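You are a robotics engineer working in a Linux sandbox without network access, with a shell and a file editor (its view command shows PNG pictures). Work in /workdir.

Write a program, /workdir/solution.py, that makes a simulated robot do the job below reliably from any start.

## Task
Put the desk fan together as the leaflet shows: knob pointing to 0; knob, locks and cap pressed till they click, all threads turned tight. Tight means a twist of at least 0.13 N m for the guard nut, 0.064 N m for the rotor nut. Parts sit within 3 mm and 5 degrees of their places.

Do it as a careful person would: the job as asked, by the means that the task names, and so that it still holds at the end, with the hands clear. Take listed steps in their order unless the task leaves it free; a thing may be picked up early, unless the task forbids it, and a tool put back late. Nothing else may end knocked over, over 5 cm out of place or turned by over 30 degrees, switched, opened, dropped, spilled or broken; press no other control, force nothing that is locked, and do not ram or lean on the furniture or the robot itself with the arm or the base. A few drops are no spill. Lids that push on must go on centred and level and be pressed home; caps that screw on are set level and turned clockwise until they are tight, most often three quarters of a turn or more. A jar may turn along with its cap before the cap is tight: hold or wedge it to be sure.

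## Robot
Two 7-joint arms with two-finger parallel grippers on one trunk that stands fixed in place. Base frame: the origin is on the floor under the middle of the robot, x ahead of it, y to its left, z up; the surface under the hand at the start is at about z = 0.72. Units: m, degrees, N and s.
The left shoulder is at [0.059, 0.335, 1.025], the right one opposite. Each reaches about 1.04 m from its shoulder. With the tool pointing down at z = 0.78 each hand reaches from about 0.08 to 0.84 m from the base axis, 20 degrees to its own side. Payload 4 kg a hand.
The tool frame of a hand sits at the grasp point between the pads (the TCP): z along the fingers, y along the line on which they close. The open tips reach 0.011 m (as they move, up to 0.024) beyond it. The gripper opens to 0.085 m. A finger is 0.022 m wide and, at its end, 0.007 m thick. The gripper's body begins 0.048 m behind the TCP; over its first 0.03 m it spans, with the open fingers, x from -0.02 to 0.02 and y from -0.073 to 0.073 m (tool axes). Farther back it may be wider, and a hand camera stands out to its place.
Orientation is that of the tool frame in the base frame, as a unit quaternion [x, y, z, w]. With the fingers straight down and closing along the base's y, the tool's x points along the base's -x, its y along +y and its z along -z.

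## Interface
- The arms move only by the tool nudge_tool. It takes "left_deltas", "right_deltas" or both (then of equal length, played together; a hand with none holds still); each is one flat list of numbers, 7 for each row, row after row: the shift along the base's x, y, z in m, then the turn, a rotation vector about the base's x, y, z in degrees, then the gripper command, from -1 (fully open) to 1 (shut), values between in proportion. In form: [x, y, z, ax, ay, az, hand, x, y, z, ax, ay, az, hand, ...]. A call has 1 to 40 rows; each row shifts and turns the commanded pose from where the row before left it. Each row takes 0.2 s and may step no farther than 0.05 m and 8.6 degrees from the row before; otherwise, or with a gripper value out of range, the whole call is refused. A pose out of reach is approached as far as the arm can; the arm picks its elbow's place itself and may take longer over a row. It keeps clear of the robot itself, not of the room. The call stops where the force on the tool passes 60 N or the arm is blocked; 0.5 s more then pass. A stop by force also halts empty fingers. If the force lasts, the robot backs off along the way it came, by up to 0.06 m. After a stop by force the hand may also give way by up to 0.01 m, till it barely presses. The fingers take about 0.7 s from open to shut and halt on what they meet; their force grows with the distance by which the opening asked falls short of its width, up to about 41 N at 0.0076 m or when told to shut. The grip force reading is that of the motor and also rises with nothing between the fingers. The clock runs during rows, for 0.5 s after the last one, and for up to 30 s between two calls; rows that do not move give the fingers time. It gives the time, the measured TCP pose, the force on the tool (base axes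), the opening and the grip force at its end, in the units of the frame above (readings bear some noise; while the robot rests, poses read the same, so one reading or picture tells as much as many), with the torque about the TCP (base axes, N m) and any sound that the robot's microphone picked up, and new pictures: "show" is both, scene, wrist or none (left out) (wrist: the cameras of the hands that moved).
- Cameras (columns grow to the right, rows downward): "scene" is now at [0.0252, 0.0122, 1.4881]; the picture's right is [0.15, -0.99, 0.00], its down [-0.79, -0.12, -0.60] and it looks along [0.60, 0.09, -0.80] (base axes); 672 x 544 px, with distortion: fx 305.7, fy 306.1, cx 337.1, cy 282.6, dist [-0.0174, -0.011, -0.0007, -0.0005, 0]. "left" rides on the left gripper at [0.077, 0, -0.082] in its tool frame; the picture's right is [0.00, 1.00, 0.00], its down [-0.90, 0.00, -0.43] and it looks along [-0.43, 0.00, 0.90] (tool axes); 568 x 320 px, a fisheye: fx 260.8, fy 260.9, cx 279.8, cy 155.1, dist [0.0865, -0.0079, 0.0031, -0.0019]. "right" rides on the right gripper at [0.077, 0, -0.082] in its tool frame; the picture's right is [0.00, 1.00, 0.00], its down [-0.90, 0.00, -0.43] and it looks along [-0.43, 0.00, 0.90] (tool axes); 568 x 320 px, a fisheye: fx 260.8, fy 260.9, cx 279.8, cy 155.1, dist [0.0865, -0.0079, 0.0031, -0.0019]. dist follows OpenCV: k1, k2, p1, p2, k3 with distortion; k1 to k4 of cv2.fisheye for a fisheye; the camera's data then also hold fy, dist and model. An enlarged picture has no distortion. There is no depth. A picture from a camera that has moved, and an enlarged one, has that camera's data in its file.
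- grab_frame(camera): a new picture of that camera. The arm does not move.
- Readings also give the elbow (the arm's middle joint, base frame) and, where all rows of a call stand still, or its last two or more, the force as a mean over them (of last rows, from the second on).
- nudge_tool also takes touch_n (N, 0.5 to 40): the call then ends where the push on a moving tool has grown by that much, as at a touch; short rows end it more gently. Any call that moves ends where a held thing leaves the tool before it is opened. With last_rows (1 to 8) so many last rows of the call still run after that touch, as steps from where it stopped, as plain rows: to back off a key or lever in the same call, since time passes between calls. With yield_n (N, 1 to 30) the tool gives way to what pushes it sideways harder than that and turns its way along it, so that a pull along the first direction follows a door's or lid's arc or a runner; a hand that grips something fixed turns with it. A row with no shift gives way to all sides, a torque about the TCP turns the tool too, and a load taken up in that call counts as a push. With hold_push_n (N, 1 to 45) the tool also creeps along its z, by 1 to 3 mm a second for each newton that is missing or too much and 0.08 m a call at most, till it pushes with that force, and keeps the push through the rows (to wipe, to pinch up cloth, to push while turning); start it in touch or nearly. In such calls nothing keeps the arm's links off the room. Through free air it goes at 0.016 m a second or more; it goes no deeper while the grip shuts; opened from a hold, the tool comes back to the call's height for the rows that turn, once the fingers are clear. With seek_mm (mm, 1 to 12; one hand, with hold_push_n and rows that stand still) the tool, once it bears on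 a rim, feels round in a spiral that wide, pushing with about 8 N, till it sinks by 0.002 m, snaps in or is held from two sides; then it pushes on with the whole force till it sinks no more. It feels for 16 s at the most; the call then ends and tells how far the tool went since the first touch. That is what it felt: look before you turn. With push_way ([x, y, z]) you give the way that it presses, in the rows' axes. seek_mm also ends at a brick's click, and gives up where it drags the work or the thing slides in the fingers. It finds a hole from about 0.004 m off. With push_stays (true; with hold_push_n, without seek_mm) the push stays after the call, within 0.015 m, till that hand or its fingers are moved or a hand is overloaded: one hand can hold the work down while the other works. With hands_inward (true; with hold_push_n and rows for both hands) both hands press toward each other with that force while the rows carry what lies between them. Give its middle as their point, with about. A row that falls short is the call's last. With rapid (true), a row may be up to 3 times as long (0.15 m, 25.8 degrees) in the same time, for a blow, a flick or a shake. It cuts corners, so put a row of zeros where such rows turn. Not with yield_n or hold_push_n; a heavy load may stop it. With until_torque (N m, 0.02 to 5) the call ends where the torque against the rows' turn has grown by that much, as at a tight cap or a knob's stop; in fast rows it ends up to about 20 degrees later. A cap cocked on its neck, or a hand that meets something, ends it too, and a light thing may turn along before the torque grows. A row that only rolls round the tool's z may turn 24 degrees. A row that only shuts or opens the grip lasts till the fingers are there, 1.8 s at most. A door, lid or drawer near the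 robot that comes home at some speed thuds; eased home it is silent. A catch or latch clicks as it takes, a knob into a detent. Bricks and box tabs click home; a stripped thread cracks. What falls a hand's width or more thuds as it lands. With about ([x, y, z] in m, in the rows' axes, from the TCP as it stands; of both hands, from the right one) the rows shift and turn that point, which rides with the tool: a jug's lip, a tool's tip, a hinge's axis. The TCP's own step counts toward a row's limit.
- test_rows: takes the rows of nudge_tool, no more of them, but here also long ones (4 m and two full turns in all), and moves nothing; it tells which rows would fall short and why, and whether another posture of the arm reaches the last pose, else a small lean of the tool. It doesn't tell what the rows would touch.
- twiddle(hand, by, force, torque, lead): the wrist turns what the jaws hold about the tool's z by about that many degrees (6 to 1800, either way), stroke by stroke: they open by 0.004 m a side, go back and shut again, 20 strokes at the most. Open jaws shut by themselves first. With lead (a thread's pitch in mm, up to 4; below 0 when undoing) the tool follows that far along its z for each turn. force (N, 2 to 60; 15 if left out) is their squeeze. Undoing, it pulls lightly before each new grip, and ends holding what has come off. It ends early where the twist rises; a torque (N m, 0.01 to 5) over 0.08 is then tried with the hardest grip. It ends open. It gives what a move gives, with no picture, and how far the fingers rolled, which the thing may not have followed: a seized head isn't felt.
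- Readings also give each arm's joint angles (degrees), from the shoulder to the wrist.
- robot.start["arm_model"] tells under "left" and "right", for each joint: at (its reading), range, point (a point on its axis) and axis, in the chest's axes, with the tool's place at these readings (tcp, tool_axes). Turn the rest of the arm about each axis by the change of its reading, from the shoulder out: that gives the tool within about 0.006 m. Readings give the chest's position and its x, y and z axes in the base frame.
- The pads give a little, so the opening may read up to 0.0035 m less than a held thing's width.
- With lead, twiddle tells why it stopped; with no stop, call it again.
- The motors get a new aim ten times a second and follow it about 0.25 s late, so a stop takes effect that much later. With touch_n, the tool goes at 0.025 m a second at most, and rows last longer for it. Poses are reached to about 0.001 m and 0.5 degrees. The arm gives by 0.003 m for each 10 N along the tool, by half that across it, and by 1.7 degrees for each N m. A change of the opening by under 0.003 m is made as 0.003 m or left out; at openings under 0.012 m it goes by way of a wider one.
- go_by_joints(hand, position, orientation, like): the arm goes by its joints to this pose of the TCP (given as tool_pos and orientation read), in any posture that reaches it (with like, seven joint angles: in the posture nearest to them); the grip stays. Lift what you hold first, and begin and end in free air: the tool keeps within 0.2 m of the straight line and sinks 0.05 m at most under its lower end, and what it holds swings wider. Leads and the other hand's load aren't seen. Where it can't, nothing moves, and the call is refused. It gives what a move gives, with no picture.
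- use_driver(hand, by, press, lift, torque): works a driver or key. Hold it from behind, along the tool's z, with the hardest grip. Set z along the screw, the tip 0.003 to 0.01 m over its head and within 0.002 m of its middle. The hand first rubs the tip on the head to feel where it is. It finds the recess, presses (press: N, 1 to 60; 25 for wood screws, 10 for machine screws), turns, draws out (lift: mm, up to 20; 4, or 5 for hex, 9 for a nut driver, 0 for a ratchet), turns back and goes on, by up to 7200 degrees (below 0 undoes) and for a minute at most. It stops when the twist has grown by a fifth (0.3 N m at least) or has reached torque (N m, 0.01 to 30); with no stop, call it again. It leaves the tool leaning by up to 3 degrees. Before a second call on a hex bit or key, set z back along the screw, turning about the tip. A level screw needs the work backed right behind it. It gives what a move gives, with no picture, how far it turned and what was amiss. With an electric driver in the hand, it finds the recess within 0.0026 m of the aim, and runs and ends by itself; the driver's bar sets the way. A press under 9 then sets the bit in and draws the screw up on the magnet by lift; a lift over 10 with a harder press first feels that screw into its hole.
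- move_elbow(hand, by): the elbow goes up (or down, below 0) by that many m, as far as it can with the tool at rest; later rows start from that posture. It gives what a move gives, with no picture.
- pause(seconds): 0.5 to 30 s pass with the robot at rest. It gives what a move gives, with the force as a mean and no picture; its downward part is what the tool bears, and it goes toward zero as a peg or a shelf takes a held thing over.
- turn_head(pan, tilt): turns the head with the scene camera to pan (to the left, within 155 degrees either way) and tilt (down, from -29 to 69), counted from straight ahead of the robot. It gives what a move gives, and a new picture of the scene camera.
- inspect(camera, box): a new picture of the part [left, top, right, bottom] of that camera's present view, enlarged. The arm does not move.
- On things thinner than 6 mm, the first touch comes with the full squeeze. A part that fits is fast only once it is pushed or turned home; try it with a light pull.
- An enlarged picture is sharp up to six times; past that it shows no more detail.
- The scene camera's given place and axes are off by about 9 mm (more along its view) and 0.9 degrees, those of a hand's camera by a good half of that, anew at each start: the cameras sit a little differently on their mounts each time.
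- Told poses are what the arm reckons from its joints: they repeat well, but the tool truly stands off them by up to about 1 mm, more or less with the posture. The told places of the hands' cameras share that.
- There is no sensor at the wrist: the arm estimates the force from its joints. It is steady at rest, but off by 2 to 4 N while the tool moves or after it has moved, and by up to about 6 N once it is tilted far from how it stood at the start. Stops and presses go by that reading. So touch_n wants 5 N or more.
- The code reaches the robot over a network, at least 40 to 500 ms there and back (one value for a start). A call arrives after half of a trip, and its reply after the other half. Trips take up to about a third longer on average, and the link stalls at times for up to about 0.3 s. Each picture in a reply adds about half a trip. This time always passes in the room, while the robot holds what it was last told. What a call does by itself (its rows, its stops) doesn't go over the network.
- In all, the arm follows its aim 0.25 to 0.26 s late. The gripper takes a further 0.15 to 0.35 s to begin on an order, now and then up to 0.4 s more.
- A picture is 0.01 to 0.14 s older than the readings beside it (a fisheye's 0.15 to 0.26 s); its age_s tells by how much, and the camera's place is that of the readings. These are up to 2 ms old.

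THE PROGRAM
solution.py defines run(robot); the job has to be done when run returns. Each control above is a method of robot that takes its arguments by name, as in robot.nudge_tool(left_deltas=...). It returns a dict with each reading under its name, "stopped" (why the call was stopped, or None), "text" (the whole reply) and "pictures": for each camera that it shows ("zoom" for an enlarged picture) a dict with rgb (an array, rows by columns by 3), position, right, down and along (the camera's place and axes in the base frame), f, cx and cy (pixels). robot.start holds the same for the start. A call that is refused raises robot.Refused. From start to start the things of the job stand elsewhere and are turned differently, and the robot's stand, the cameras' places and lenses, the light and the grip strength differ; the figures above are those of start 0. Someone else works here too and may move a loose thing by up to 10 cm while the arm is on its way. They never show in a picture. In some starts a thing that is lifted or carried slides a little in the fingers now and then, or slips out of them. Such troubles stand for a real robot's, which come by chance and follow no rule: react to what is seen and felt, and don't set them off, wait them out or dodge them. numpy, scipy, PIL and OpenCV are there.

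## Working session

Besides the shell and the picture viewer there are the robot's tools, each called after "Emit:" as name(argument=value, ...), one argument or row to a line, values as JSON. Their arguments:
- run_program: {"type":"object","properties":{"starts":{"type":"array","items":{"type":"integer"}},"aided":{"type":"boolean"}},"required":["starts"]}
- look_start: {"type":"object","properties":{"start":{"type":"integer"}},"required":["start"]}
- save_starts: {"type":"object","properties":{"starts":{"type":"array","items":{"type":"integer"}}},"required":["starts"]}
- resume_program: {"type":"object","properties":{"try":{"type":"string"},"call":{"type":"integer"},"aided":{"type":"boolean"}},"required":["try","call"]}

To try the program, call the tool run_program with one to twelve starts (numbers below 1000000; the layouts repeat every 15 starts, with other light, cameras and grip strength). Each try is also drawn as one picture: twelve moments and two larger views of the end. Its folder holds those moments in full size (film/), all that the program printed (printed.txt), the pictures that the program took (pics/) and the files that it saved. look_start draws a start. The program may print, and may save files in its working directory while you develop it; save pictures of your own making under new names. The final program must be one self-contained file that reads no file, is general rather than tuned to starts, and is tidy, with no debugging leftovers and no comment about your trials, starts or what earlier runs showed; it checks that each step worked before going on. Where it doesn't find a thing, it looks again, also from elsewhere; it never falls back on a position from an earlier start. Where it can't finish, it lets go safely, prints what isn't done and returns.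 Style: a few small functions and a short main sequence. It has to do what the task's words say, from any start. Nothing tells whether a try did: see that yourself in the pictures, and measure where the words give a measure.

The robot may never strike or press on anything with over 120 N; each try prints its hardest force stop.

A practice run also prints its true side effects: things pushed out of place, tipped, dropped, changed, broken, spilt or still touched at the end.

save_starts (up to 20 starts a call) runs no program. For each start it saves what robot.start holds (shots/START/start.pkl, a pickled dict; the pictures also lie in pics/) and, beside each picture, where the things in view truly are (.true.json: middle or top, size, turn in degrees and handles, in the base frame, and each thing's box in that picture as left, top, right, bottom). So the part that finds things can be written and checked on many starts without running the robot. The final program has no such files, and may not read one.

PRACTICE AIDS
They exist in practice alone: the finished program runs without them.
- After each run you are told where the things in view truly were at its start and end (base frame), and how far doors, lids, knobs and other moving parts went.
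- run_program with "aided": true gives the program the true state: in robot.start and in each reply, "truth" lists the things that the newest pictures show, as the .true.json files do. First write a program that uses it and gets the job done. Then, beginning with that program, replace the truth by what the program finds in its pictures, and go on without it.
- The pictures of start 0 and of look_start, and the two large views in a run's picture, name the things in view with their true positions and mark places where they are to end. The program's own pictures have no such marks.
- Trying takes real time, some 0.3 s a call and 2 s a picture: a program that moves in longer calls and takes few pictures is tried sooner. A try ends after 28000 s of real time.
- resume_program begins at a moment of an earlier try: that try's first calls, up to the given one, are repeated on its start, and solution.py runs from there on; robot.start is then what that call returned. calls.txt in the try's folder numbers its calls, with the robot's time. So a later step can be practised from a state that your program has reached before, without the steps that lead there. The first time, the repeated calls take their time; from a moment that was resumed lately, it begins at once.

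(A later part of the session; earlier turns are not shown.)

```bash
cd /workdir/dev; ls -la; cat p0_head.py p1_models.py p2_vision.py
```

```text
total 92
drwxr-xr-x 2 agent agent 4096 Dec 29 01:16 .
drwxr-xr-x 7 agent agent 4096 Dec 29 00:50 ..
-rw-r--r-- 1 agent agent  176 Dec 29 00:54 calL0.npy
-rw-r--r-- 1 agent agent  176 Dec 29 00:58 calL1.npy
-rw-r--r-- 1 agent agent  176 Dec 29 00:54 calR0.npy
-rw-r--r-- 1 agent agent  176 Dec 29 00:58 calR1.npy
-rw-r--r-- 1 agent agent  574 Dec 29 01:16 dbg.py
-rw-r--r-- 1 agent agent 1624 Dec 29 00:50 e1.py
-rw-r--r-- 1 agent agent 2193 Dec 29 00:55 e2.py
-rw-r--r-- 1 agent agent  889 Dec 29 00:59 e3.py
-rw-r--r-- 1 agent agent  671 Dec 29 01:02 e4.py
-rw-r--r-- 1 agent agent  842 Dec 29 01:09 e5.py
-rw-r--r-- 1 agent agent 2822 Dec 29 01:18 ld.py
-rw-r--r-- 1 agent agent 4410 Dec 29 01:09 lib0.py
-rwxr-xr-x 1 agent agent   44 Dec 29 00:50 mk.sh
-rw-r--r-- 1 agent agent  474 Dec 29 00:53 mont.py
-rw-r--r-- 1 agent agent 4290 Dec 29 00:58 off.py
-rw-r--r-- 1 agent agent 1788 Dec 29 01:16 p0_head.py
-rw-r--r-- 1 agent agent 1793 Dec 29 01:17 p1_models.py
-rw-r--r-- 1 agent agent 6431 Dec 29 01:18 p2_vision.py
"""Puts the desk fan together, in the order of its leaflet.

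Every part is known by the shape of its edges. The hand cameras, first calibrated on the fan's
base, find a part before it is gripped, measure it in the fingers and check it once it is placed.
Lengths are in metres and angles in degrees; the drawings of the parts are in millimetres.
"""
from collections import namedtuple

import cv2
import numpy as np
from scipy.optimize import least_squares
from scipy.spatial.transform import Rotation

MM = 0.001
TABLE = 0.72
UP = np.array([0.0, 0.0, 1.0])
RNG = np.random.default_rng(0)


class Trouble(Exception):
    """A step that could not be done."""


# ---------------------------------------------------------------- poses

def pose(at=(0, 0, 0), yaw=0.0):
    """The upright pose at a place, as a 4 x 4 matrix."""
    return twist([*at, 0, 0, np.radians(yaw)])


def twist(six):
    """The pose for a shift and a rotation vector."""
    out = np.eye(4)
    out[:3, :3], out[:3, 3] = Rotation.from_rotvec(six[3:]).as_matrix(), six[:3]
    return out


def moved(frame, points):
    return np.asarray(points) @ frame[:3, :3].T + frame[:3, 3]


def raised(frame, height):
    return pose(UP * height) @ frame


def inv(frame):
    return np.linalg.inv(frame)


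def unit(vectors):
    return vectors / (np.linalg.norm(vectors, axis=-1, keepdims=True) + 1e-12)


def wrap(angle, period=360):
    return (angle + period / 2) % period - period / 2


def bearing(vector):
    return np.degrees(np.arctan2(vector[1], vector[0]))


def yaw_of(frame):
    return bearing(frame[:, 1]) - 90


def tilt_of(frame):
    return np.degrees(np.arccos(np.clip(frame[2, 2], -1, 1)))


def apart(a, b):
    """The level distance between two poses."""
    return np.linalg.norm(a[:2, 3] - b[:2, 3])


# ---------------------------------------------------------------- drawings of the parts

BLUE, YELLOW, RED, INK = (-0.7, 0, 0.7), (0.7, 0, -0.7), (0.8, -0.4, -0.4), (1, 0, -0.3)


def edge(points, outward, z, fillet=0.0, facing=1, tone=(0, 0, 0)):
    """Rows of: a point on a level edge, the normals of its wall and face, rounding, colour."""
    rows = np.zeros((len(points), 13))
    rows[:, :2], rows[:, 2], rows[:, 3:5] = np.multiply(points, MM), z * MM, outward
    rows[:, 8], rows[:, 9], rows[:, 10:] = facing, fillet * MM, tone
    return rows


def spokes(count, start=0.0, span=360.0):
    angles = np.radians(start + span * (np.arange(count) + 0.5) / count)
    return np.c_[np.cos(angles), np.sin(angles)]


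def circle(radius, z, count=48, hole=False, at=(0, 0), arc=(0, 360), **kind):
    out = spokes(count, *arc)
    return edge(out * radius + at, -out if hole else out, z, **kind)


def box(half_x, half_y, z, count=12, corner=1.0, hole=False, at=(0, 0), **kind):
    half, along = np.array([half_x, half_y]), np.linspace(-1, 1, count)[:, None]
    out = np.repeat(spokes(4, -45).round(), count, axis=0)
    points = out * half + np.tile(along, (4, 1)) * abs(out[:, ::-1]) * (half - corner)
    return edge(points + at, -out if hole else out, z, **kind)


def fluted(radius, depth, lobes, z, phase, count=96):
    angles = np.radians(360 * (np.arange(count) + 0.5) / count)
    reach = radius - depth * (1 - np.cos(lobes * (angles - np.radians(phase)))) / 2
    points = spokes(count) * reach[:, None]
    along = unit(np.roll(points, -1, axis=0) - np.roll(points, 1, axis=0))
    return edge(points, along[:, ::-1] * [1, -1], z)


def dots(points, z):
    return np.c_[points, np.full(len(points), z)] * MM


CORNERS = np.array([(75, 75), (-75, 75), (-75, -75), (75, -75)])
# ---------------------------------------------------------------- seeing

class View:
    """An undistorted picture with the pose of its camera, corrected for the way it is mounted."""

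    def __init__(self, picture, mount=np.zeros(6), blocked=None):
        self.told = camera_pose(picture)
        self.camera = self.told @ twist(mount)
        self.focal, self.centre = picture["f"], np.array([picture["cx"], picture["cy"]])
        self.rgb, self.blocked = picture["rgb"], blocked
        self.light = cv2.GaussianBlur(self.rgb.astype(np.float32), (0, 0), 0.8) + 25

    def project(self, points):
        local = moved(inv(self.camera), points)
        return local[..., :2] / np.maximum(local[..., 2:], MM) * self.focal + self.centre

    def shows(self, points):
        pixels = self.project(points)
        inside = ((pixels > 3) & (pixels < np.array(self.light.shape[1::-1]) - 4)).all(axis=-1)
        return inside & ~self.blocked(points, self.camera[:3, 3]) if self.blocked else inside


def camera_pose(picture):
    out = pose(picture["position"])
    axes = np.array([picture["right"], picture["down"], picture["along"]]).T
    out[:3, :3] = Rotation.from_matrix(axes).as_matrix()
    return out


def sample(image, pixels):
    return cv2.remap(image, pixels.astype(np.float32), None, cv2.INTER_LINEAR,
                     borderMode=cv2.BORDER_REPLICATE)


def hidden(points, eye, drums):
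    """Which points lie behind one of the upright drums (radius, bottom, top)."""
    out = np.zeros(len(points), bool)
    ray = eye - points
    nearest = -(points[:, :2] * ray[:, :2]).sum(1) / ((ray[:, :2] ** 2).sum(1) + 1e-12)
    for radius, bottom, top in np.multiply(drums, MM):
        ends = (np.array([[bottom], [top]]) - points[:, 2]) / (ray[:, 2] + 1e-12)
        first, last = np.maximum(ends.min(0), 0), ends.max(0)
        closest = points[:, :2] + ray[:, :2] * np.clip(nearest, first, last)[:, None]
        out |= (last > first) & (np.linalg.norm(closest, axis=1) < radius - 0.5 * MM)
    return out


def visible_edges(view, shape, where):
    """The edge points of a shape that the view should show, and their directions."""
    eye = moved(inv(where), view.camera[:3, 3])
    points, wall, face, fillet, _ = np.split(shape.edges, [3, 6, 9, 10], axis=1)
    along, ray = np.cross(wall, face), eye - points
    sides = ((ray * wall).sum(1) > 0).astype(int) + ((ray * face).sum(1) > 0)
    bulge = unit(np.cross(along, ray))
    bulge *= np.sign((bulge * (wall + face)).sum(1, keepdims=True))
    keep = ((sides == 1) | (sides == 2) & (fillet[:, 0] == 0)) & ~hidden(points, eye, shape.drums)
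    points = moved(where, points + fillet * (bulge - wall - face))
    keep &= view.shows(points)
    return points[keep], along[keep] @ where[:3, :3].T, np.flatnonzero(keep)


def edge_candidates(view, points, along, tones, span, count=6):
    """The strongest edges of the picture across each point: offsets (m), strengths, normals."""
    ray = points - view.camera[:3, 3]
    normal = unit(np.cross(ray, along))
    pixels = view.project(points)
    ahead = unit(view.project(points + along * MM) - pixels)
    across = (view.project(points + normal * MM) - pixels) / MM
    square = ahead[:, ::-1] * [1, -1]
    scale = (across * square).sum(1)
    half = int(min(span * abs(scale).max(), 200)) + 4
    grid = pixels[:, None] + np.arange(-half, half + 1)[:, None] * square[:, None]
    profile = np.mean([sample(view.light, grid + s * ahead[:, None]) for s in range(-2, 3)], axis=0)
    change = (profile[:, 2:] - profile[:, :-2]) / 2 * np.sign(scale)[:, None, None]
    change /= cv2.blur(profile, (13, 1))[:, 1:-1]
    slope = np.where(tones.any(1)[:, None], np.maximum((change * tones[:, None]).sum(2), 0),
                     np.linalg.norm(change, axis=2))
    before, middle, after = slope[:, :-2], slope[:, 1:-1], slope[:, 2:]
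    peaks = np.where((middle > before) & (middle >= after), middle, 0)
    fine = np.clip((before - after) / (2 * (before - 2 * middle + after) - 1e-9), -0.5, 0.5)
    best = np.argsort(-peaks, axis=1)[:, :count]
    offsets = (best - half + 2 + np.take_along_axis(fine, best, 1)) / scale[:, None]
    peaks = np.take_along_axis(peaks, best, 1) ** 2
    return offsets, peaks / (peaks + 0.025 ** 2), normal


Fit = namedtuple("Fit", "pose score points normals weights index")


def fit(view, shape, guess, spread, about=None, starts=120):
    """The pose near a guess at which a shape's edges lie best on those of the picture.

    spread: how far off the guess may be, in mm and degrees along the axes of the frame `about`.
    """
    about = guess if about is None else about
    spread = np.r_[np.multiply(spread[:3], MM), np.radians(spread[3:])]
    grain = max(np.linalg.norm(guess[:3, 3] - view.camera[:3, 3]) / view.focal, 0.2 * MM)
    state, where = np.zeros(6), guess
    for share, count in ((1, starts), (0.25, starts // 4), (0, 1)):
        points, along, index = visible_edges(view, shape, where)
        if len(points) < 10:
            return Fit(guess, 0.0, points, points, np.zeros(len(points)), index)
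        normal = unit(np.cross(points - view.camera[:3, 3], along))
        jacobian = np.c_[normal @ about[:3, :3],
                         np.cross(points - about[:3, 3], normal) @ about[:3, :3]] * spread
        span = share * np.median(np.linalg.norm(jacobian, axis=1)) + 2 * grain
        offsets, strength, normal = edge_candidates(view, points, along, shape.edges[index, 10:],
                                                    3 * span)
        steps = RNG.normal(size=(count, 6)) * share * (np.arange(count) > 0)[:, None]
        for slack in np.r_[np.geomspace(span / 2, grain, 7), grain, grain]:
            misses = offsets - (steps @ jacobian.T)[..., None]
            votes = strength / (1 + (misses / slack) ** 2) ** 2
            weight, miss = votes.max(2), np.take_along_axis(misses, votes.argmax(2)[..., None], 2)
            pull = (weight[..., None] * jacobian).swapaxes(1, 2) / (3 * slack) ** 2
            steps += np.linalg.solve(pull @ jacobian + np.eye(6),
                                     pull @ miss - (state + steps)[..., None])[..., 0]
        best = np.argmax(weight.mean(1) - 0.004 * ((state + steps) ** 2).sum(1))
        state = state + steps[best]
        where = about @ twist(state * spread) @ inv(about) @ guess
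    return Fit(where, weight[0].mean(), points + normal * miss[0], normal, weight[0], index)
```

```bash
cd /workdir/dev; cat lib0.py dbg.py ld.py mk.sh mont.py; cat /tmp/t.py; ls /workdir/runs /workdir/shots/0 /workdir/shots/0/pics
```

```text
import numpy as np, pickle, time, cv2, os
from scipy.spatial.transform import Rotation as Rot
np.set_printoptions(precision=4, suppress=True, linewidth=200)
def Rz(d): return Rot.from_euler('z', d, degrees=True).as_matrix()
def Ry(d): return Rot.from_euler('y', d, degrees=True).as_matrix()
def Rx(d): return Rot.from_euler('x', d, degrees=True).as_matrix()
def down(yaw, lean=0): return Rz(yaw) @ Rx(180) @ Ry(lean)
LOG=[]
class Arm:
    def __init__(s, robot, side):
        s.robot, s.side = robot, side
        s.r = robot.start
        s.grip = -1.0
        if s.r[side+'_grasp_force']>5: s.grip=1.0
    @property
    def p(s): return np.array(s.r[s.side+'_tool_pos'])
    @property
    def R(s): return Rot.from_quat(s.r[s.side+'_orientation']).as_matrix()
    @property
    def yaw(s):
        R=s.R; y=np.degrees(np.arctan2(R[1,1],R[0,1]))+90
        j=s.r[s.side+'_joint angles'][6]
        mid=-30-j if s.side=='left' else 40+j
        return mid+(y-mid+180)%360-180
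    def show(s, tag=''):
        r=s.r; k=s.side
        extra=[l for l in r['text'].split('\n') if not l.startswith(('left_','right_','t:','chest','head')) and 'joints allow' not in l and 'stops so far' not in l]
        print(f"{tag:12s} t={r['t']:.1f} p={s.p} yaw={s.yaw:.1f} F={r[k+'_force']} T={r[k+'_wrist_torque']} w={r[k+'_grip_width']} g={r[k+'_grasp_force']}", *[e[:260] for e in extra])
    def rows(s, rows, **kw):
        for i in range(0,len(rows),40):
            s.r = s.robot.nudge_tool(**{s.side+'_deltas':[float(x) for r in rows[i:i+40] for x in r]}, **kw)
            if s.r['stopped']: break
        return s.r
    def go(s, p, yaw=None, lean=0, step=0.03, **kw):
        p=np.array(p,float)
        y0=s.yaw
        if yaw is None: yaw=y0
        R0=s.R; E0=Rot.from_matrix(down(y0).T@R0).as_rotvec(); E1=Rot.from_matrix(Ry(lean)).as_rotvec()
        n=int(max(np.linalg.norm(p-s.p)/step, (abs(yaw-y0)+np.degrees(np.linalg.norm(E1-E0)))/8,1))+1
        rows=[]; Rp=R0
        for i in range(1,n+1):
            a=i/n
            Rn=down(y0+(yaw-y0)*a)@Rot.from_rotvec(E0+(E1-E0)*a).as_matrix()
            rows.append([*((p-s.p)/n), *Rot.from_matrix(Rn@Rp.T).as_rotvec(degrees=True), s.grip]); Rp=Rn
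        return s.rows(rows, **kw)
    def shift(s, d, n=1, **kw):
        return s.rows([[*(np.array(d)/n),0,0,0,s.grip]]*n, **kw)
    def hand(s, w):
        s.grip=float(np.clip(1-2*w/0.085,-1,1))
        return s.rows([[0,0,0,0,0,0,s.grip]])
    def snap(s, name, box=None):
        r = s.robot.grab_frame(camera=s.side) if box is None else s.robot.inspect(camera=s.side, box=[float(b) for b in box])
        pic = r['pictures'][s.side if box is None else 'zoom']
        d={k:v for k,v in pic.items()}
        d['p']=s.p; d['R']=s.R; d['truth']=r.get('truth'); d['name']=name; d['side']=s.side; d['w']=s.r[s.side+'_grip_width']
        cv2.imwrite(name+'.png', pic['rgb'][...,::-1]); d.pop('rgb')
        pickle.dump(d, open(name+'.pkl','wb'))
        return pic
    def look(s, target, dist, yaw, lean=0):
        R=down(yaw,lean)
        cam=np.array(target)-R@np.array([-0.4313,0,0.9022])*dist
        s.go(cam-R@np.array([0.077,0,-0.082]), yaw, lean)
def scene(robot, name, box):
    r=robot.inspect(camera='scene', box=box); cv2.imwrite(name+'.png', r['pictures']['zoom']['rgb'][...,::-1])
def truth(r, name): return [t for t in r['truth'] if t['name']==name]
def cbox(k): return [284-284/k,160-160/k,284+284/k,160+160/k]

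def ext(w): return 0.011+np.sqrt(0.05715**2-(w/2-0.0053)**2)-0.0434
def to(A,p,yaw=None,lean=0):
    A.go(p,yaw,lean)
    A.go(p,yaw,lean)
def tr(A,name):
    t=A.robot.grab_frame(camera='scene')['truth']
    print('   truth',name,[(x['centre'],x['yaw'],x['tilt']) for x in t if x['name']==name])
def pick(A,xy,ztip,w,yaw,extra=0.016):
    A.hand(w+extra)
    z=ztip+ext(w)
    A.go([*xy,max(0.9,A.p[2])],yaw); to(A,[*xy,z+0.03],yaw); to(A,[*xy,z],yaw); A.show('down')
    A.hand(0); A.show('grip'); A.shift([0,0,0.03],2); A.show('lift')
def probe(A,c,z0,depth,offs,yaw,n=6):
    for o in offs:
        to(A,[c[0]+o[0]/1000,c[1]+o[1]/1000,z0],yaw+(o[2] if len(o)>2 else 0)); p=A.p
        A.shift([0,0,-depth],int(depth/0.002)+1,touch_n=n); print('  probe',o,'from',p,'to',A.p,A.r[A.side+'_force'],A.r[A.side+'_grip_width'])
        A.shift([0,0,z0-A.p[2]],3)
def tw(A,**k):
    A.r=A.robot.twiddle(hand=A.side,**k); A.grip=1-2*A.r[A.side+'_grip_width']/0.085; A.show('twiddle')
def overlay(view, shape, where, name=None, text=''):
    im = np.ascontiguousarray(view.rgb[..., ::-1]).copy()
    pts, _, _ = visible_edges(view, shape, where)
    for u in view.project(pts):
        cv2.circle(im, (int(round(u[0]*8)), int(round(u[1]*8))), 8, (0, 0, 255), -1, cv2.LINE_AA, 3)
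    cv2.putText(im, text, (4, im.shape[0]-8), 0, 0.45, (0, 255, 0), 1)
    if name: cv2.imwrite(name, im)
    return im
def pstr(T):
    return f"({T[0,3]*1000:.2f},{T[1,3]*1000:.2f},{T[2,3]*1000:.2f}) yaw {yaw_of(T):.2f} tilt ({np.degrees(T[0,2]):.2f},{np.degrees(T[1,2]):.2f})"
import glob, pickle, time
for _f in ('p0_head','p1_models','p2_vision','dbg'): exec(open(f'/workdir/dev/{_f}.py').read())
np.set_printoptions(precision=4, suppress=True, linewidth=200)
def load(fn, mount=np.zeros(6)):
    d=pickle.load(open(fn+'.pkl','rb')); d['rgb']=cv2.imread(fn+'.png')[...,::-1].copy()
    v=View(d,mount); v.d=d; return v
def tile(ims,fn,cols=3,k=1):
    h=max(i.shape[0] for i in ims); w=max(i.shape[1] for i in ims)
    T=[np.pad(i,((0,h-i.shape[0]),(0,w-i.shape[1]),(0,0))) for i in ims]
    while len(T)%cols: T.append(T[0]*0)
    o=np.vstack([np.hstack(T[i:i+cols]) for i in range(0,len(T),cols)])
    cv2.imwrite(fn,cv2.resize(o,None,fx=k,fy=k,interpolation=cv2.INTER_AREA))
S=namedtuple('S','edges drums')
cl=np.load('/workdir/dev/calL1.npy'); cr=np.load('/workdir/dev/calR1.npy')
D3='/workdir/runs/003_start0/'; D4='/workdir/runs/004_start0/'
def tune(views, mk, p0, T0, free=(1,1,0,0,0,1), drums=(), slacks=(1.5,1.2,0.9,0.7,0.5,0.35,0.25,0.2,0.2), sig=1.0, fixed=(), nuis=0.15):
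    names=list(p0); x=np.array([p0[k] for k in names],float); free=np.array(free,float); x0=x.copy(); n=len(x)
    drums=list(drums) or [(0,0,0)]; sg=np.array([1e-3 if k in fixed else sig for k in names])
    sh=lambda x:S(np.vstack(mk(**dict(zip(names,x)))),drums)
    TT=lambda d:T0@twist(d*free*[MM,MM,MM,.01,.01,.01])
    y=np.r_[np.zeros(6),x,np.zeros(3*len(views))]
    TV=lambda y,i:pose(y[6+n+3*i:9+n+3*i]*MM)@TT(y[:6])
    for sl in slacks:
        F=[]; s=sh(y[6:6+n])
        for i,v in enumerate(views):
            P,al,idx=visible_edges(v,s,TV(y,i))
            if len(P)<3: F.append(None); continue
            off,st,nr=edge_candidates(v,P,al,s.edges[idx,10:],3*sl*MM)
            g=max(sl*MM,0.7*np.linalg.norm(P.mean(0)-v.camera[:3,3])/v.focal)
            vo=st/(1+(off/g)**2)**2; k=vo.argmax(1); r=np.arange(len(k))
            F.append(Fit(None,vo.max(1).mean(),P+nr*off[r,k][:,None],nr,vo.max(1),idx))
        def res(y):
            s=sh(y[6:6+n]); out=[]
            for i,(v,f) in enumerate(zip(views,F)):
                if f is None: continue
                T=TV(y,i)
                e=s.edges[f.index]; eye=moved(inv(T),v.camera[:3,3]); P,wall,face,fil=e[:,:3],e[:,3:6],e[:,6:9],e[:,9:10]
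                b=unit(np.cross(np.cross(wall,face),eye-P)); b*=np.sign((b*(wall+face)).sum(1,keepdims=True))
                out.append(((moved(T,P+fil*(b-wall-face))-f.points)*f.normals).sum(1)*1000*np.sqrt(f.weights))
            return np.r_[np.concatenate(out),(y[6:6+n]-x0)*0.2/sg,y[:6]*0.01,y[6+n:]*0.5/nuis]
        r=least_squares(res,y,max_nfev=4); y=r.x
    print(pstr(TT(y[:6])),{k:round(float(a),2) for k,a in zip(names,y[6:6+n])},'rms',round(r.fun.std(),3),'scores',[round(float(f.score),2) for f in F if f],'nuis',abs(y[6+n:]).max().round(2))
    return sh(y[6:6+n]),TT(y[:6]),F
#!/bin/bash
cat "$@" > /workdir/solution.py
import sys, cv2, numpy as np
out, cols = sys.argv[1], int(sys.argv[2]); fs=sys.argv[3:]
ims=[cv2.imread(f) for f in fs]
h=max(i.shape[0] for i in ims); w=max(i.shape[1] for i in ims)
T=[]
for f,i in zip(fs,ims):
    t=np.zeros((h,w,3),np.uint8); t[:i.shape[0],:i.shape[1]]=i
    cv2.putText(t,f.split('/')[-1][:-4],(4,14),0,0.45,(0,0,255),1); T.append(t)
while len(T)%cols: T.append(T[0]*0)
cv2.imwrite(out,np.vstack([np.hstack(T[i:i+cols]) for i in range(0,len(T),cols)]))
exec(open('/workdir/dev/ld.py').read())
# side views for the plate's foot
vs=[load(D3+f'stem{i}_z',cr) for i in range(3)]+[load(D3+f'front_fan_guard{i}_z',cr) for i in (0,2)]+[load(D4+f'rcal{i:02d}',cr) for i in (0,1,2,3,4,5,13)]
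def mk(hx,hy,zt,fp,zb,fb,ys,rs,zs):
    return [box(hx,hy,zt,count=60,corner=32,fillet=fp,at=(0,-40),tone=BLUE), box(hx,hy,zb,count=30,corner=32,fillet=fb,facing=-1,at=(0,-40),tone=BLUE),circle(rs,zs,12,at=(0,ys))]
tune(vs,mk,dict(hx=74.6,hy=109.4,zt=28,fp=3.5,zb=0,fb=3,ys=-122,rs=2,zs=38),pose([0.5974,0.1235,0.72],-91.18),(1,1,0,0,0,1),sig=0.3)
A=lambda n,c:[load(D3+f'{n}{i}_z',c) for i in range(3)]
print('rear'); 
def mk(ro,ri,zr,zl,rh,zh,hs,rl,zlug,c,rp,zp):
    return [circle(ro,zr,96),circle(ri,zr,96,hole=True),circle(ro,zl,48,facing=-1),circle(ri,zl,48,facing=-1,hole=True),circle(rh,zh,48),box(hs,hs,zh,hole=True,count=8,corner=2)]+[circle(rp,zp,8,at=q*c/75) for q in CORNERS]+[circle(rl,zlug,12,at=q*c/75,arc=(bearing(q)-90,180)) for q in CORNERS]
sh,T,F=tune(A('rear_fan_guard',cl),mk,dict(ro=97,ri=91,zr=45,zl=35,rh=36,zh=4,hs=16.3,rl=9,zlug=45,c=75,rp=2.2,zp=58),pose([0.4863,0.362,0.7248],-86))
ims=[overlay(load(D3+'rear_fan_guard0_z',cl),sh,T)]
print('front')
def mk(ro,ri,zr,rh,zh,rb,zb,rl,zlug,c,re):
    return [circle(ro,zr,96,tone=BLUE,fillet=.01),circle(ro,0,96,tone=BLUE,facing=-1,fillet=.01),circle(ri,zr,48,hole=True,tone=BLUE,fillet=.01),circle(rh,zh,48,fillet=1.5),circle(rb,zb,32)]+[circle(re,zlug,12,at=q*c/75,hole=True) for q in CORNERS]+[circle(rl,zlug,16,at=q*c/75,arc=(bearing(q)-120,240),tone=BLUE,fillet=.01) for q in CORNERS]
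vs=A('front_fan_guard',cr)+[load(D4+'sidefront',cr),load(D4+'sidefronthub',cr)]
sh,T,F=tune(vs,mk,dict(ro=97,ri=91,zr=8,rh=26,zh=41,rb=12,zb=49,rl=9,zlug=4,c=75,re=3.3),pose([0.502,-0.1715,0.724],-90),drums=[(26,27,41),(13,41,49)])
ims.append(overlay(vs[3],sh,T))
print('rotor')
def mk(r,z,hs): return [circle(r,z,64),box(hs,hs,z,count=5,hole=True)]
vs=A('fan_rotor',cl); sh,T,F=tune(vs,mk,dict(r=21,z=24,hs=4.2),pose([0.681,0.410,0.7248],-41)); ims.append(overlay(vs[0],sh,T))
print('gnut')
def mk(r,d,z,ri,rb): return [fluted(r,d,12,z,15),circle(ri,z,48,hole=True),circle(rb,0,48,facing=-1,tone=BLUE)]
vs=A('guard_nut',cl); sh,T,F=tune(vs,mk,dict(r=23.2,d=2,z=14,ri=13.3,rb=24),pose([0.644,0.284,0.7248],-86)); ims.append(overlay(vs[0],sh,T))
print('rnut')
def mk(r,d,z,rb): return [fluted(r,d,8,z,22.5),circle(rb,0,48,facing=-1)]
vs=A('rotor_nut',cl); sh,T,F=tune(vs,mk,dict(r=13.2,d=1.8,z=16,rb=14),pose([0.719,0.289,0.7248],-86)); ims.append(overlay(vs[0],sh,T))
print('knob')
def mk(r,d,z,rb,hx,hy,cy,zp): return [fluted(r,d,18,z,0,count=108),circle(rb,0,48,facing=-1),box(hx,hy,zp,count=6,corner=.4,at=(0,cy),tone=RED)]
vs=A('speed_knob',cr); sh,T,F=tune(vs,mk,dict(r=13.4,d=.8,z=16,rb=14,hx=1.2,hy=5,cy=7,zp=16.5),pose([0.7255,-0.126,0.724],-90)); ims.append(overlay(vs[0],sh,T))
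print('lock')
def mk(r,z,f,fb): return [circle(r,z,48,fillet=f,tone=YELLOW),circle(r,0,48,facing=-1,fillet=fb,tone=YELLOW)]
vs=A('guard_lock',cr); sh,T,F=tune(vs,mk,dict(r=8,z=15,f=1,fb=.3),pose([0.625,-0.09,0.724],-90),(1,1,0,0,0,0))
print('cap')
def mk(r,z,f,fb): return [circle(r,z,48,fillet=f,tone=BLUE),circle(r,0,48,facing=-1,fillet=fb,tone=BLUE)]
vs=A('centre_cap',cr); sh,T,F=tune(vs,mk,dict(r=21,z=13,f=1,fb=.3),pose([0.744,-0.214,0.724],-90),(1,1,0,0,0,0))
tile(ims,'/tmp/a.png')
/workdir/runs:
001_start0
003_start0
004_start0
005_start0
006_start0
007_start0
008_start0

/workdir/shots/0:
pics
start.pkl

/workdir/shots/0/pics:
000_left.json
000_left.png
000_left.true.json
000_right.json
000_right.png
000_right.true.json
000_scene.json
000_scene.png
000_scene.true.json
```

View /workdir/start0/pics/000_scene.png

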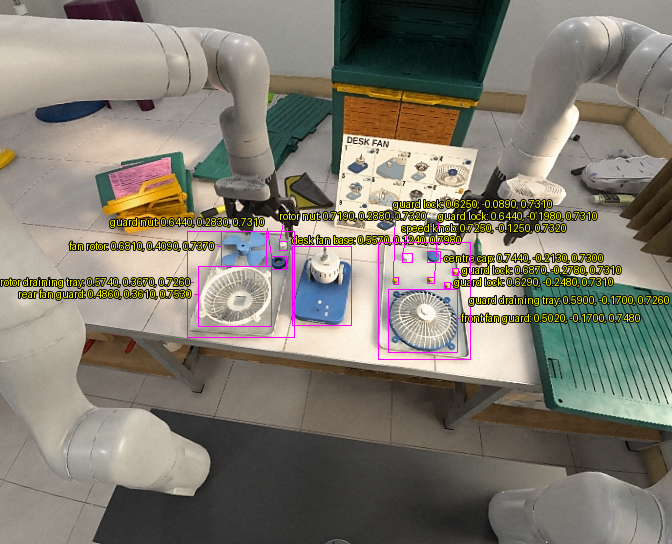

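```bash
cd /workdir; cat shots/0/pics/000_scene.true.json | head -80; cat shots/0/pics/000_scene.json; ls runs/003_start0 runs/004_start0 | head -200
```

```text
{"time_s": 0.0, "things": [{"name": "desk fan base", "centre": [0.557, 0.124, 0.798], "size": [0.15, 0.22, 0.156], "yaw": -91.0, "tilt": 0, "foot_top_z": [0.72, 0.876], "box": [292, 246, 351, 325]}, {"name": "rear fan guard", "centre": [0.486, 0.361, 0.753], "size": [0.194, 0.194, 0.058], "yaw": -86.0, "tilt": 0, "foot_top_z": [0.724, 0.782], "box": [198, 266, 271, 326]}, {"name": "fan rotor", "centre": [0.681, 0.409, 0.737], "size": [0.163, 0.163, 0.026], "yaw": -41.0, "tilt": 0, "foot_top_z": [0.724, 0.75], "box": [221, 231, 266, 266]}, {"name": "front fan guard", "centre": [0.502, -0.17, 0.748], "size": [0.194, 0.194, 0.049], "yaw": -90.0, "tilt": 0, "foot_top_z": [0.724, 0.773], "box": [388, 289, 457, 352]}, {"name": "speed knob", "centre": [0.725, -0.125, 0.732], "size": [0.028, 0.028, 0.017], "yaw": -90.0, "tilt": 0, "foot_top_z": [0.724, 0.741], "box": [402, 253, 412, 262]}, {"name": "guard nut", "centre": [0.644, 0.283, 0.731], "size": [0.048, 0.048, 0.014], "yaw": -86.0, "tilt": 0, "foot_top_z": [0.724, 0.738], "box": [271, 256, 286, 269]}, {"name": "rotor nut", "centre": [0.719, 0.288, 0.732], "size": [0.028, 0.028, 0.016], "yaw": -86.0, "tilt": 0, "foot_top_z": [0.724, 0.74], "box": [279, 241, 287, 250]}, {"name": "guard lock", "centre": [0.625, -0.089, 0.731], "size": [0.016, 0.016, 0.015], "yaw": -94.0, "tilt": 0, "foot_top_z": [0.724, 0.739], "box": [393, 277, 398, 284]}, {"name": "guard lock", "centre": [0.644, -0.198, 0.731], "size": [0.016, 0.016, 0.015], "yaw": -29.0, "tilt": 0, "foot_top_z": [0.724, 0.739], "box": [427, 277, 434, 283]}, {"name": "guard lock", "centre": [0.687, -0.278, 0.731],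 "size": [0.016, 0.016, 0.015], "yaw": -84.0, "tilt": 0, "foot_top_z": [0.724, 0.739], "box": [452, 268, 458, 275]}, {"name": "guard lock", "centre": [0.629, -0.248, 0.731], "size": [0.016, 0.016, 0.015], "yaw": 120.0, "tilt": 0, "foot_top_z": [0.724, 0.739], "box": [444, 282, 450, 288]}, {"name": "centre cap", "centre": [0.744, -0.213, 0.73], "size": [0.042, 0.042, 0.013], "yaw": 90.0, "tilt": 0, "foot_top_z": [0.724, 0.737], "box": [427, 251, 440, 262]}, {"name": "rotor draining tray", "centre": [0.574, 0.367, 0.726], "size": [0.24, 0.39, 0.012], "yaw": -86.0, "tilt": 0, "foot_top_z": [0.72, 0.732], "box": [187, 231, 294, 337]}, {"name": "guard draining tray", "centre": [0.59, -0.17, 0.726], "size": [0.24, 0.39, 0.012], "yaw": -90.0, "tilt": 0, "foot_top_z": [0.72, 0.732], "box": [378, 242, 470, 359]}]}{"position": [0.0252, 0.0122, 1.4881], "right": [0.1486, -0.9889, 0.0], "down": [-0.7875, -0.1184, -0.6048], "along": [0.5981, 0.0899, -0.7964], "f": 305.7, "cx": 337.1, "cy": 282.6, "fy": 306.1, "dist": [-0.0174, -0.011, -0.0007, -0.0005, 0], "model": "radial", "age_s": 0.047}runs/003_start0:
base0_f.pkl
base0_f.png
base0_z.pkl
base0_z.png
base1_f.pkl
base1_f.png
base1_z.pkl
base1_z.png
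base2_f.pkl
base2_f.png
base2_z.pkl
base2_z.png
base3_f.pkl
base3_f.png
base3_z.pkl
base3_z.png
base4_f.pkl
base4_f.png
base4_z.pkl
base4_z.png
base5_f.pkl
base5_f.png
base5_z.pkl
base5_z.png
base6_f.pkl
base6_f.png
base6_z.pkl
base6_z.png
base7_f.pkl
base7_f.png
base7_z.pkl
base7_z.png
base8_f.pkl
base8_f.png
base8_z.pkl
base8_z.png
calls.txt
centre_cap0_z.pkl
centre_cap0_z.png
centre_cap1_z.pkl
centre_cap1_z.png
centre_cap2_z.pkl
centre_cap2_z.png
fan_rotor0_z.pkl
fan_rotor0_z.png
fan_rotor1_z.pkl
fan_rotor1_z.png
fan_rotor2_z.pkl
fan_rotor2_z.png
film
film.png
front_fan_guard0_z.pkl
front_fan_guard0_z.png
front_fan_guard1_z.pkl
front_fan_guard1_z.png
front_fan_guard2_z.pkl
front_fan_guard2_z.png
guard_lock0_z.pkl
guard_lock0_z.png
guard_lock1_z.pkl
guard_lock1_z.png
guard_lock2_z.pkl
guard_lock2_z.png
guard_nut0_z.pkl
guard_nut0_z.png
guard_nut1_z.pkl
guard_nut1_z.png
guard_nut2_z.pkl
guard_nut2_z.png
pics
printed.txt
rear_fan_guard0_z.pkl
rear_fan_guard0_z.png
rear_fan_guard1_z.pkl
rear_fan_guard1_z.png
rear_fan_guard2_z.pkl
rear_fan_guard2_z.png
rotor_nut0_z.pkl
rotor_nut0_z.png
rotor_nut1_z.pkl
rotor_nut1_z.png
rotor_nut2_z.pkl
rotor_nut2_z.png
solution.py
speed_knob0_z.pkl
speed_knob0_z.png
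speed_knob1_z.pkl
speed_knob1_z.png
speed_knob2_z.pkl
speed_knob2_z.png
stem0_z.pkl
stem0_z.png
stem1_z.pkl
stem1_z.png
stem2_z.pkl
stem2_z.png

runs/004_start0:
calls.txt
film
film.png
lcal00.pkl
lcal00.png
lcal01.pkl
lcal01.png
lcal02.pkl
lcal02.png
lcal03.pkl
lcal03.png
lcal04.pkl
lcal04.png
lcal05.pkl
lcal05.png
lcal06.pkl
lcal06.png
lcal07.pkl
lcal07.png
lcal08.pkl
lcal08.png
lcal10.pkl
lcal10.png
lcal11.pkl
lcal11.png
lcal13.pkl
lcal13.png
pics
printed.txt
rcal00.pkl
rcal00.png
rcal01.pkl
rcal01.png
rcal02.pkl
rcal02.png
rcal03.pkl
rcal03.png
rcal04.pkl
rcal04.png
rcal05.pkl
rcal05.png
rcal06.pkl
rcal06.png
rcal07.pkl
rcal07.png
rcal08.pkl
rcal08.png
rcal10.pkl
rcal10.png
rcal11.pkl
rcal11.png
rcal13.pkl
rcal13.png
side0.pkl
side0.png
side1.pkl
side1.png
sidefront.pkl
sidefront.png
sidefronthub.pkl
sidefronthub.png
solution.py
```

```bash
cd /workdir; R=runs/003_start0; python3 dev/mont.py /tmp/a.png 3 $R/rear_fan_guard0_z.png $R/fan_rotor0_z.png $R/front_fan_guard0_z.png $R/guard_nut0_z.png $R/rotor_nut0_z.png $R/speed_knob0_z.png; python3 dev/mont.py /tmp/b.png 3 $R/base0_z.png $R/guard_lock0_z.png $R/centre_cap0_z.png runs/004_start0/side0.png runs/004_start0/sidefront.png $R/base0_f.png
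```

```text
(no output)
```

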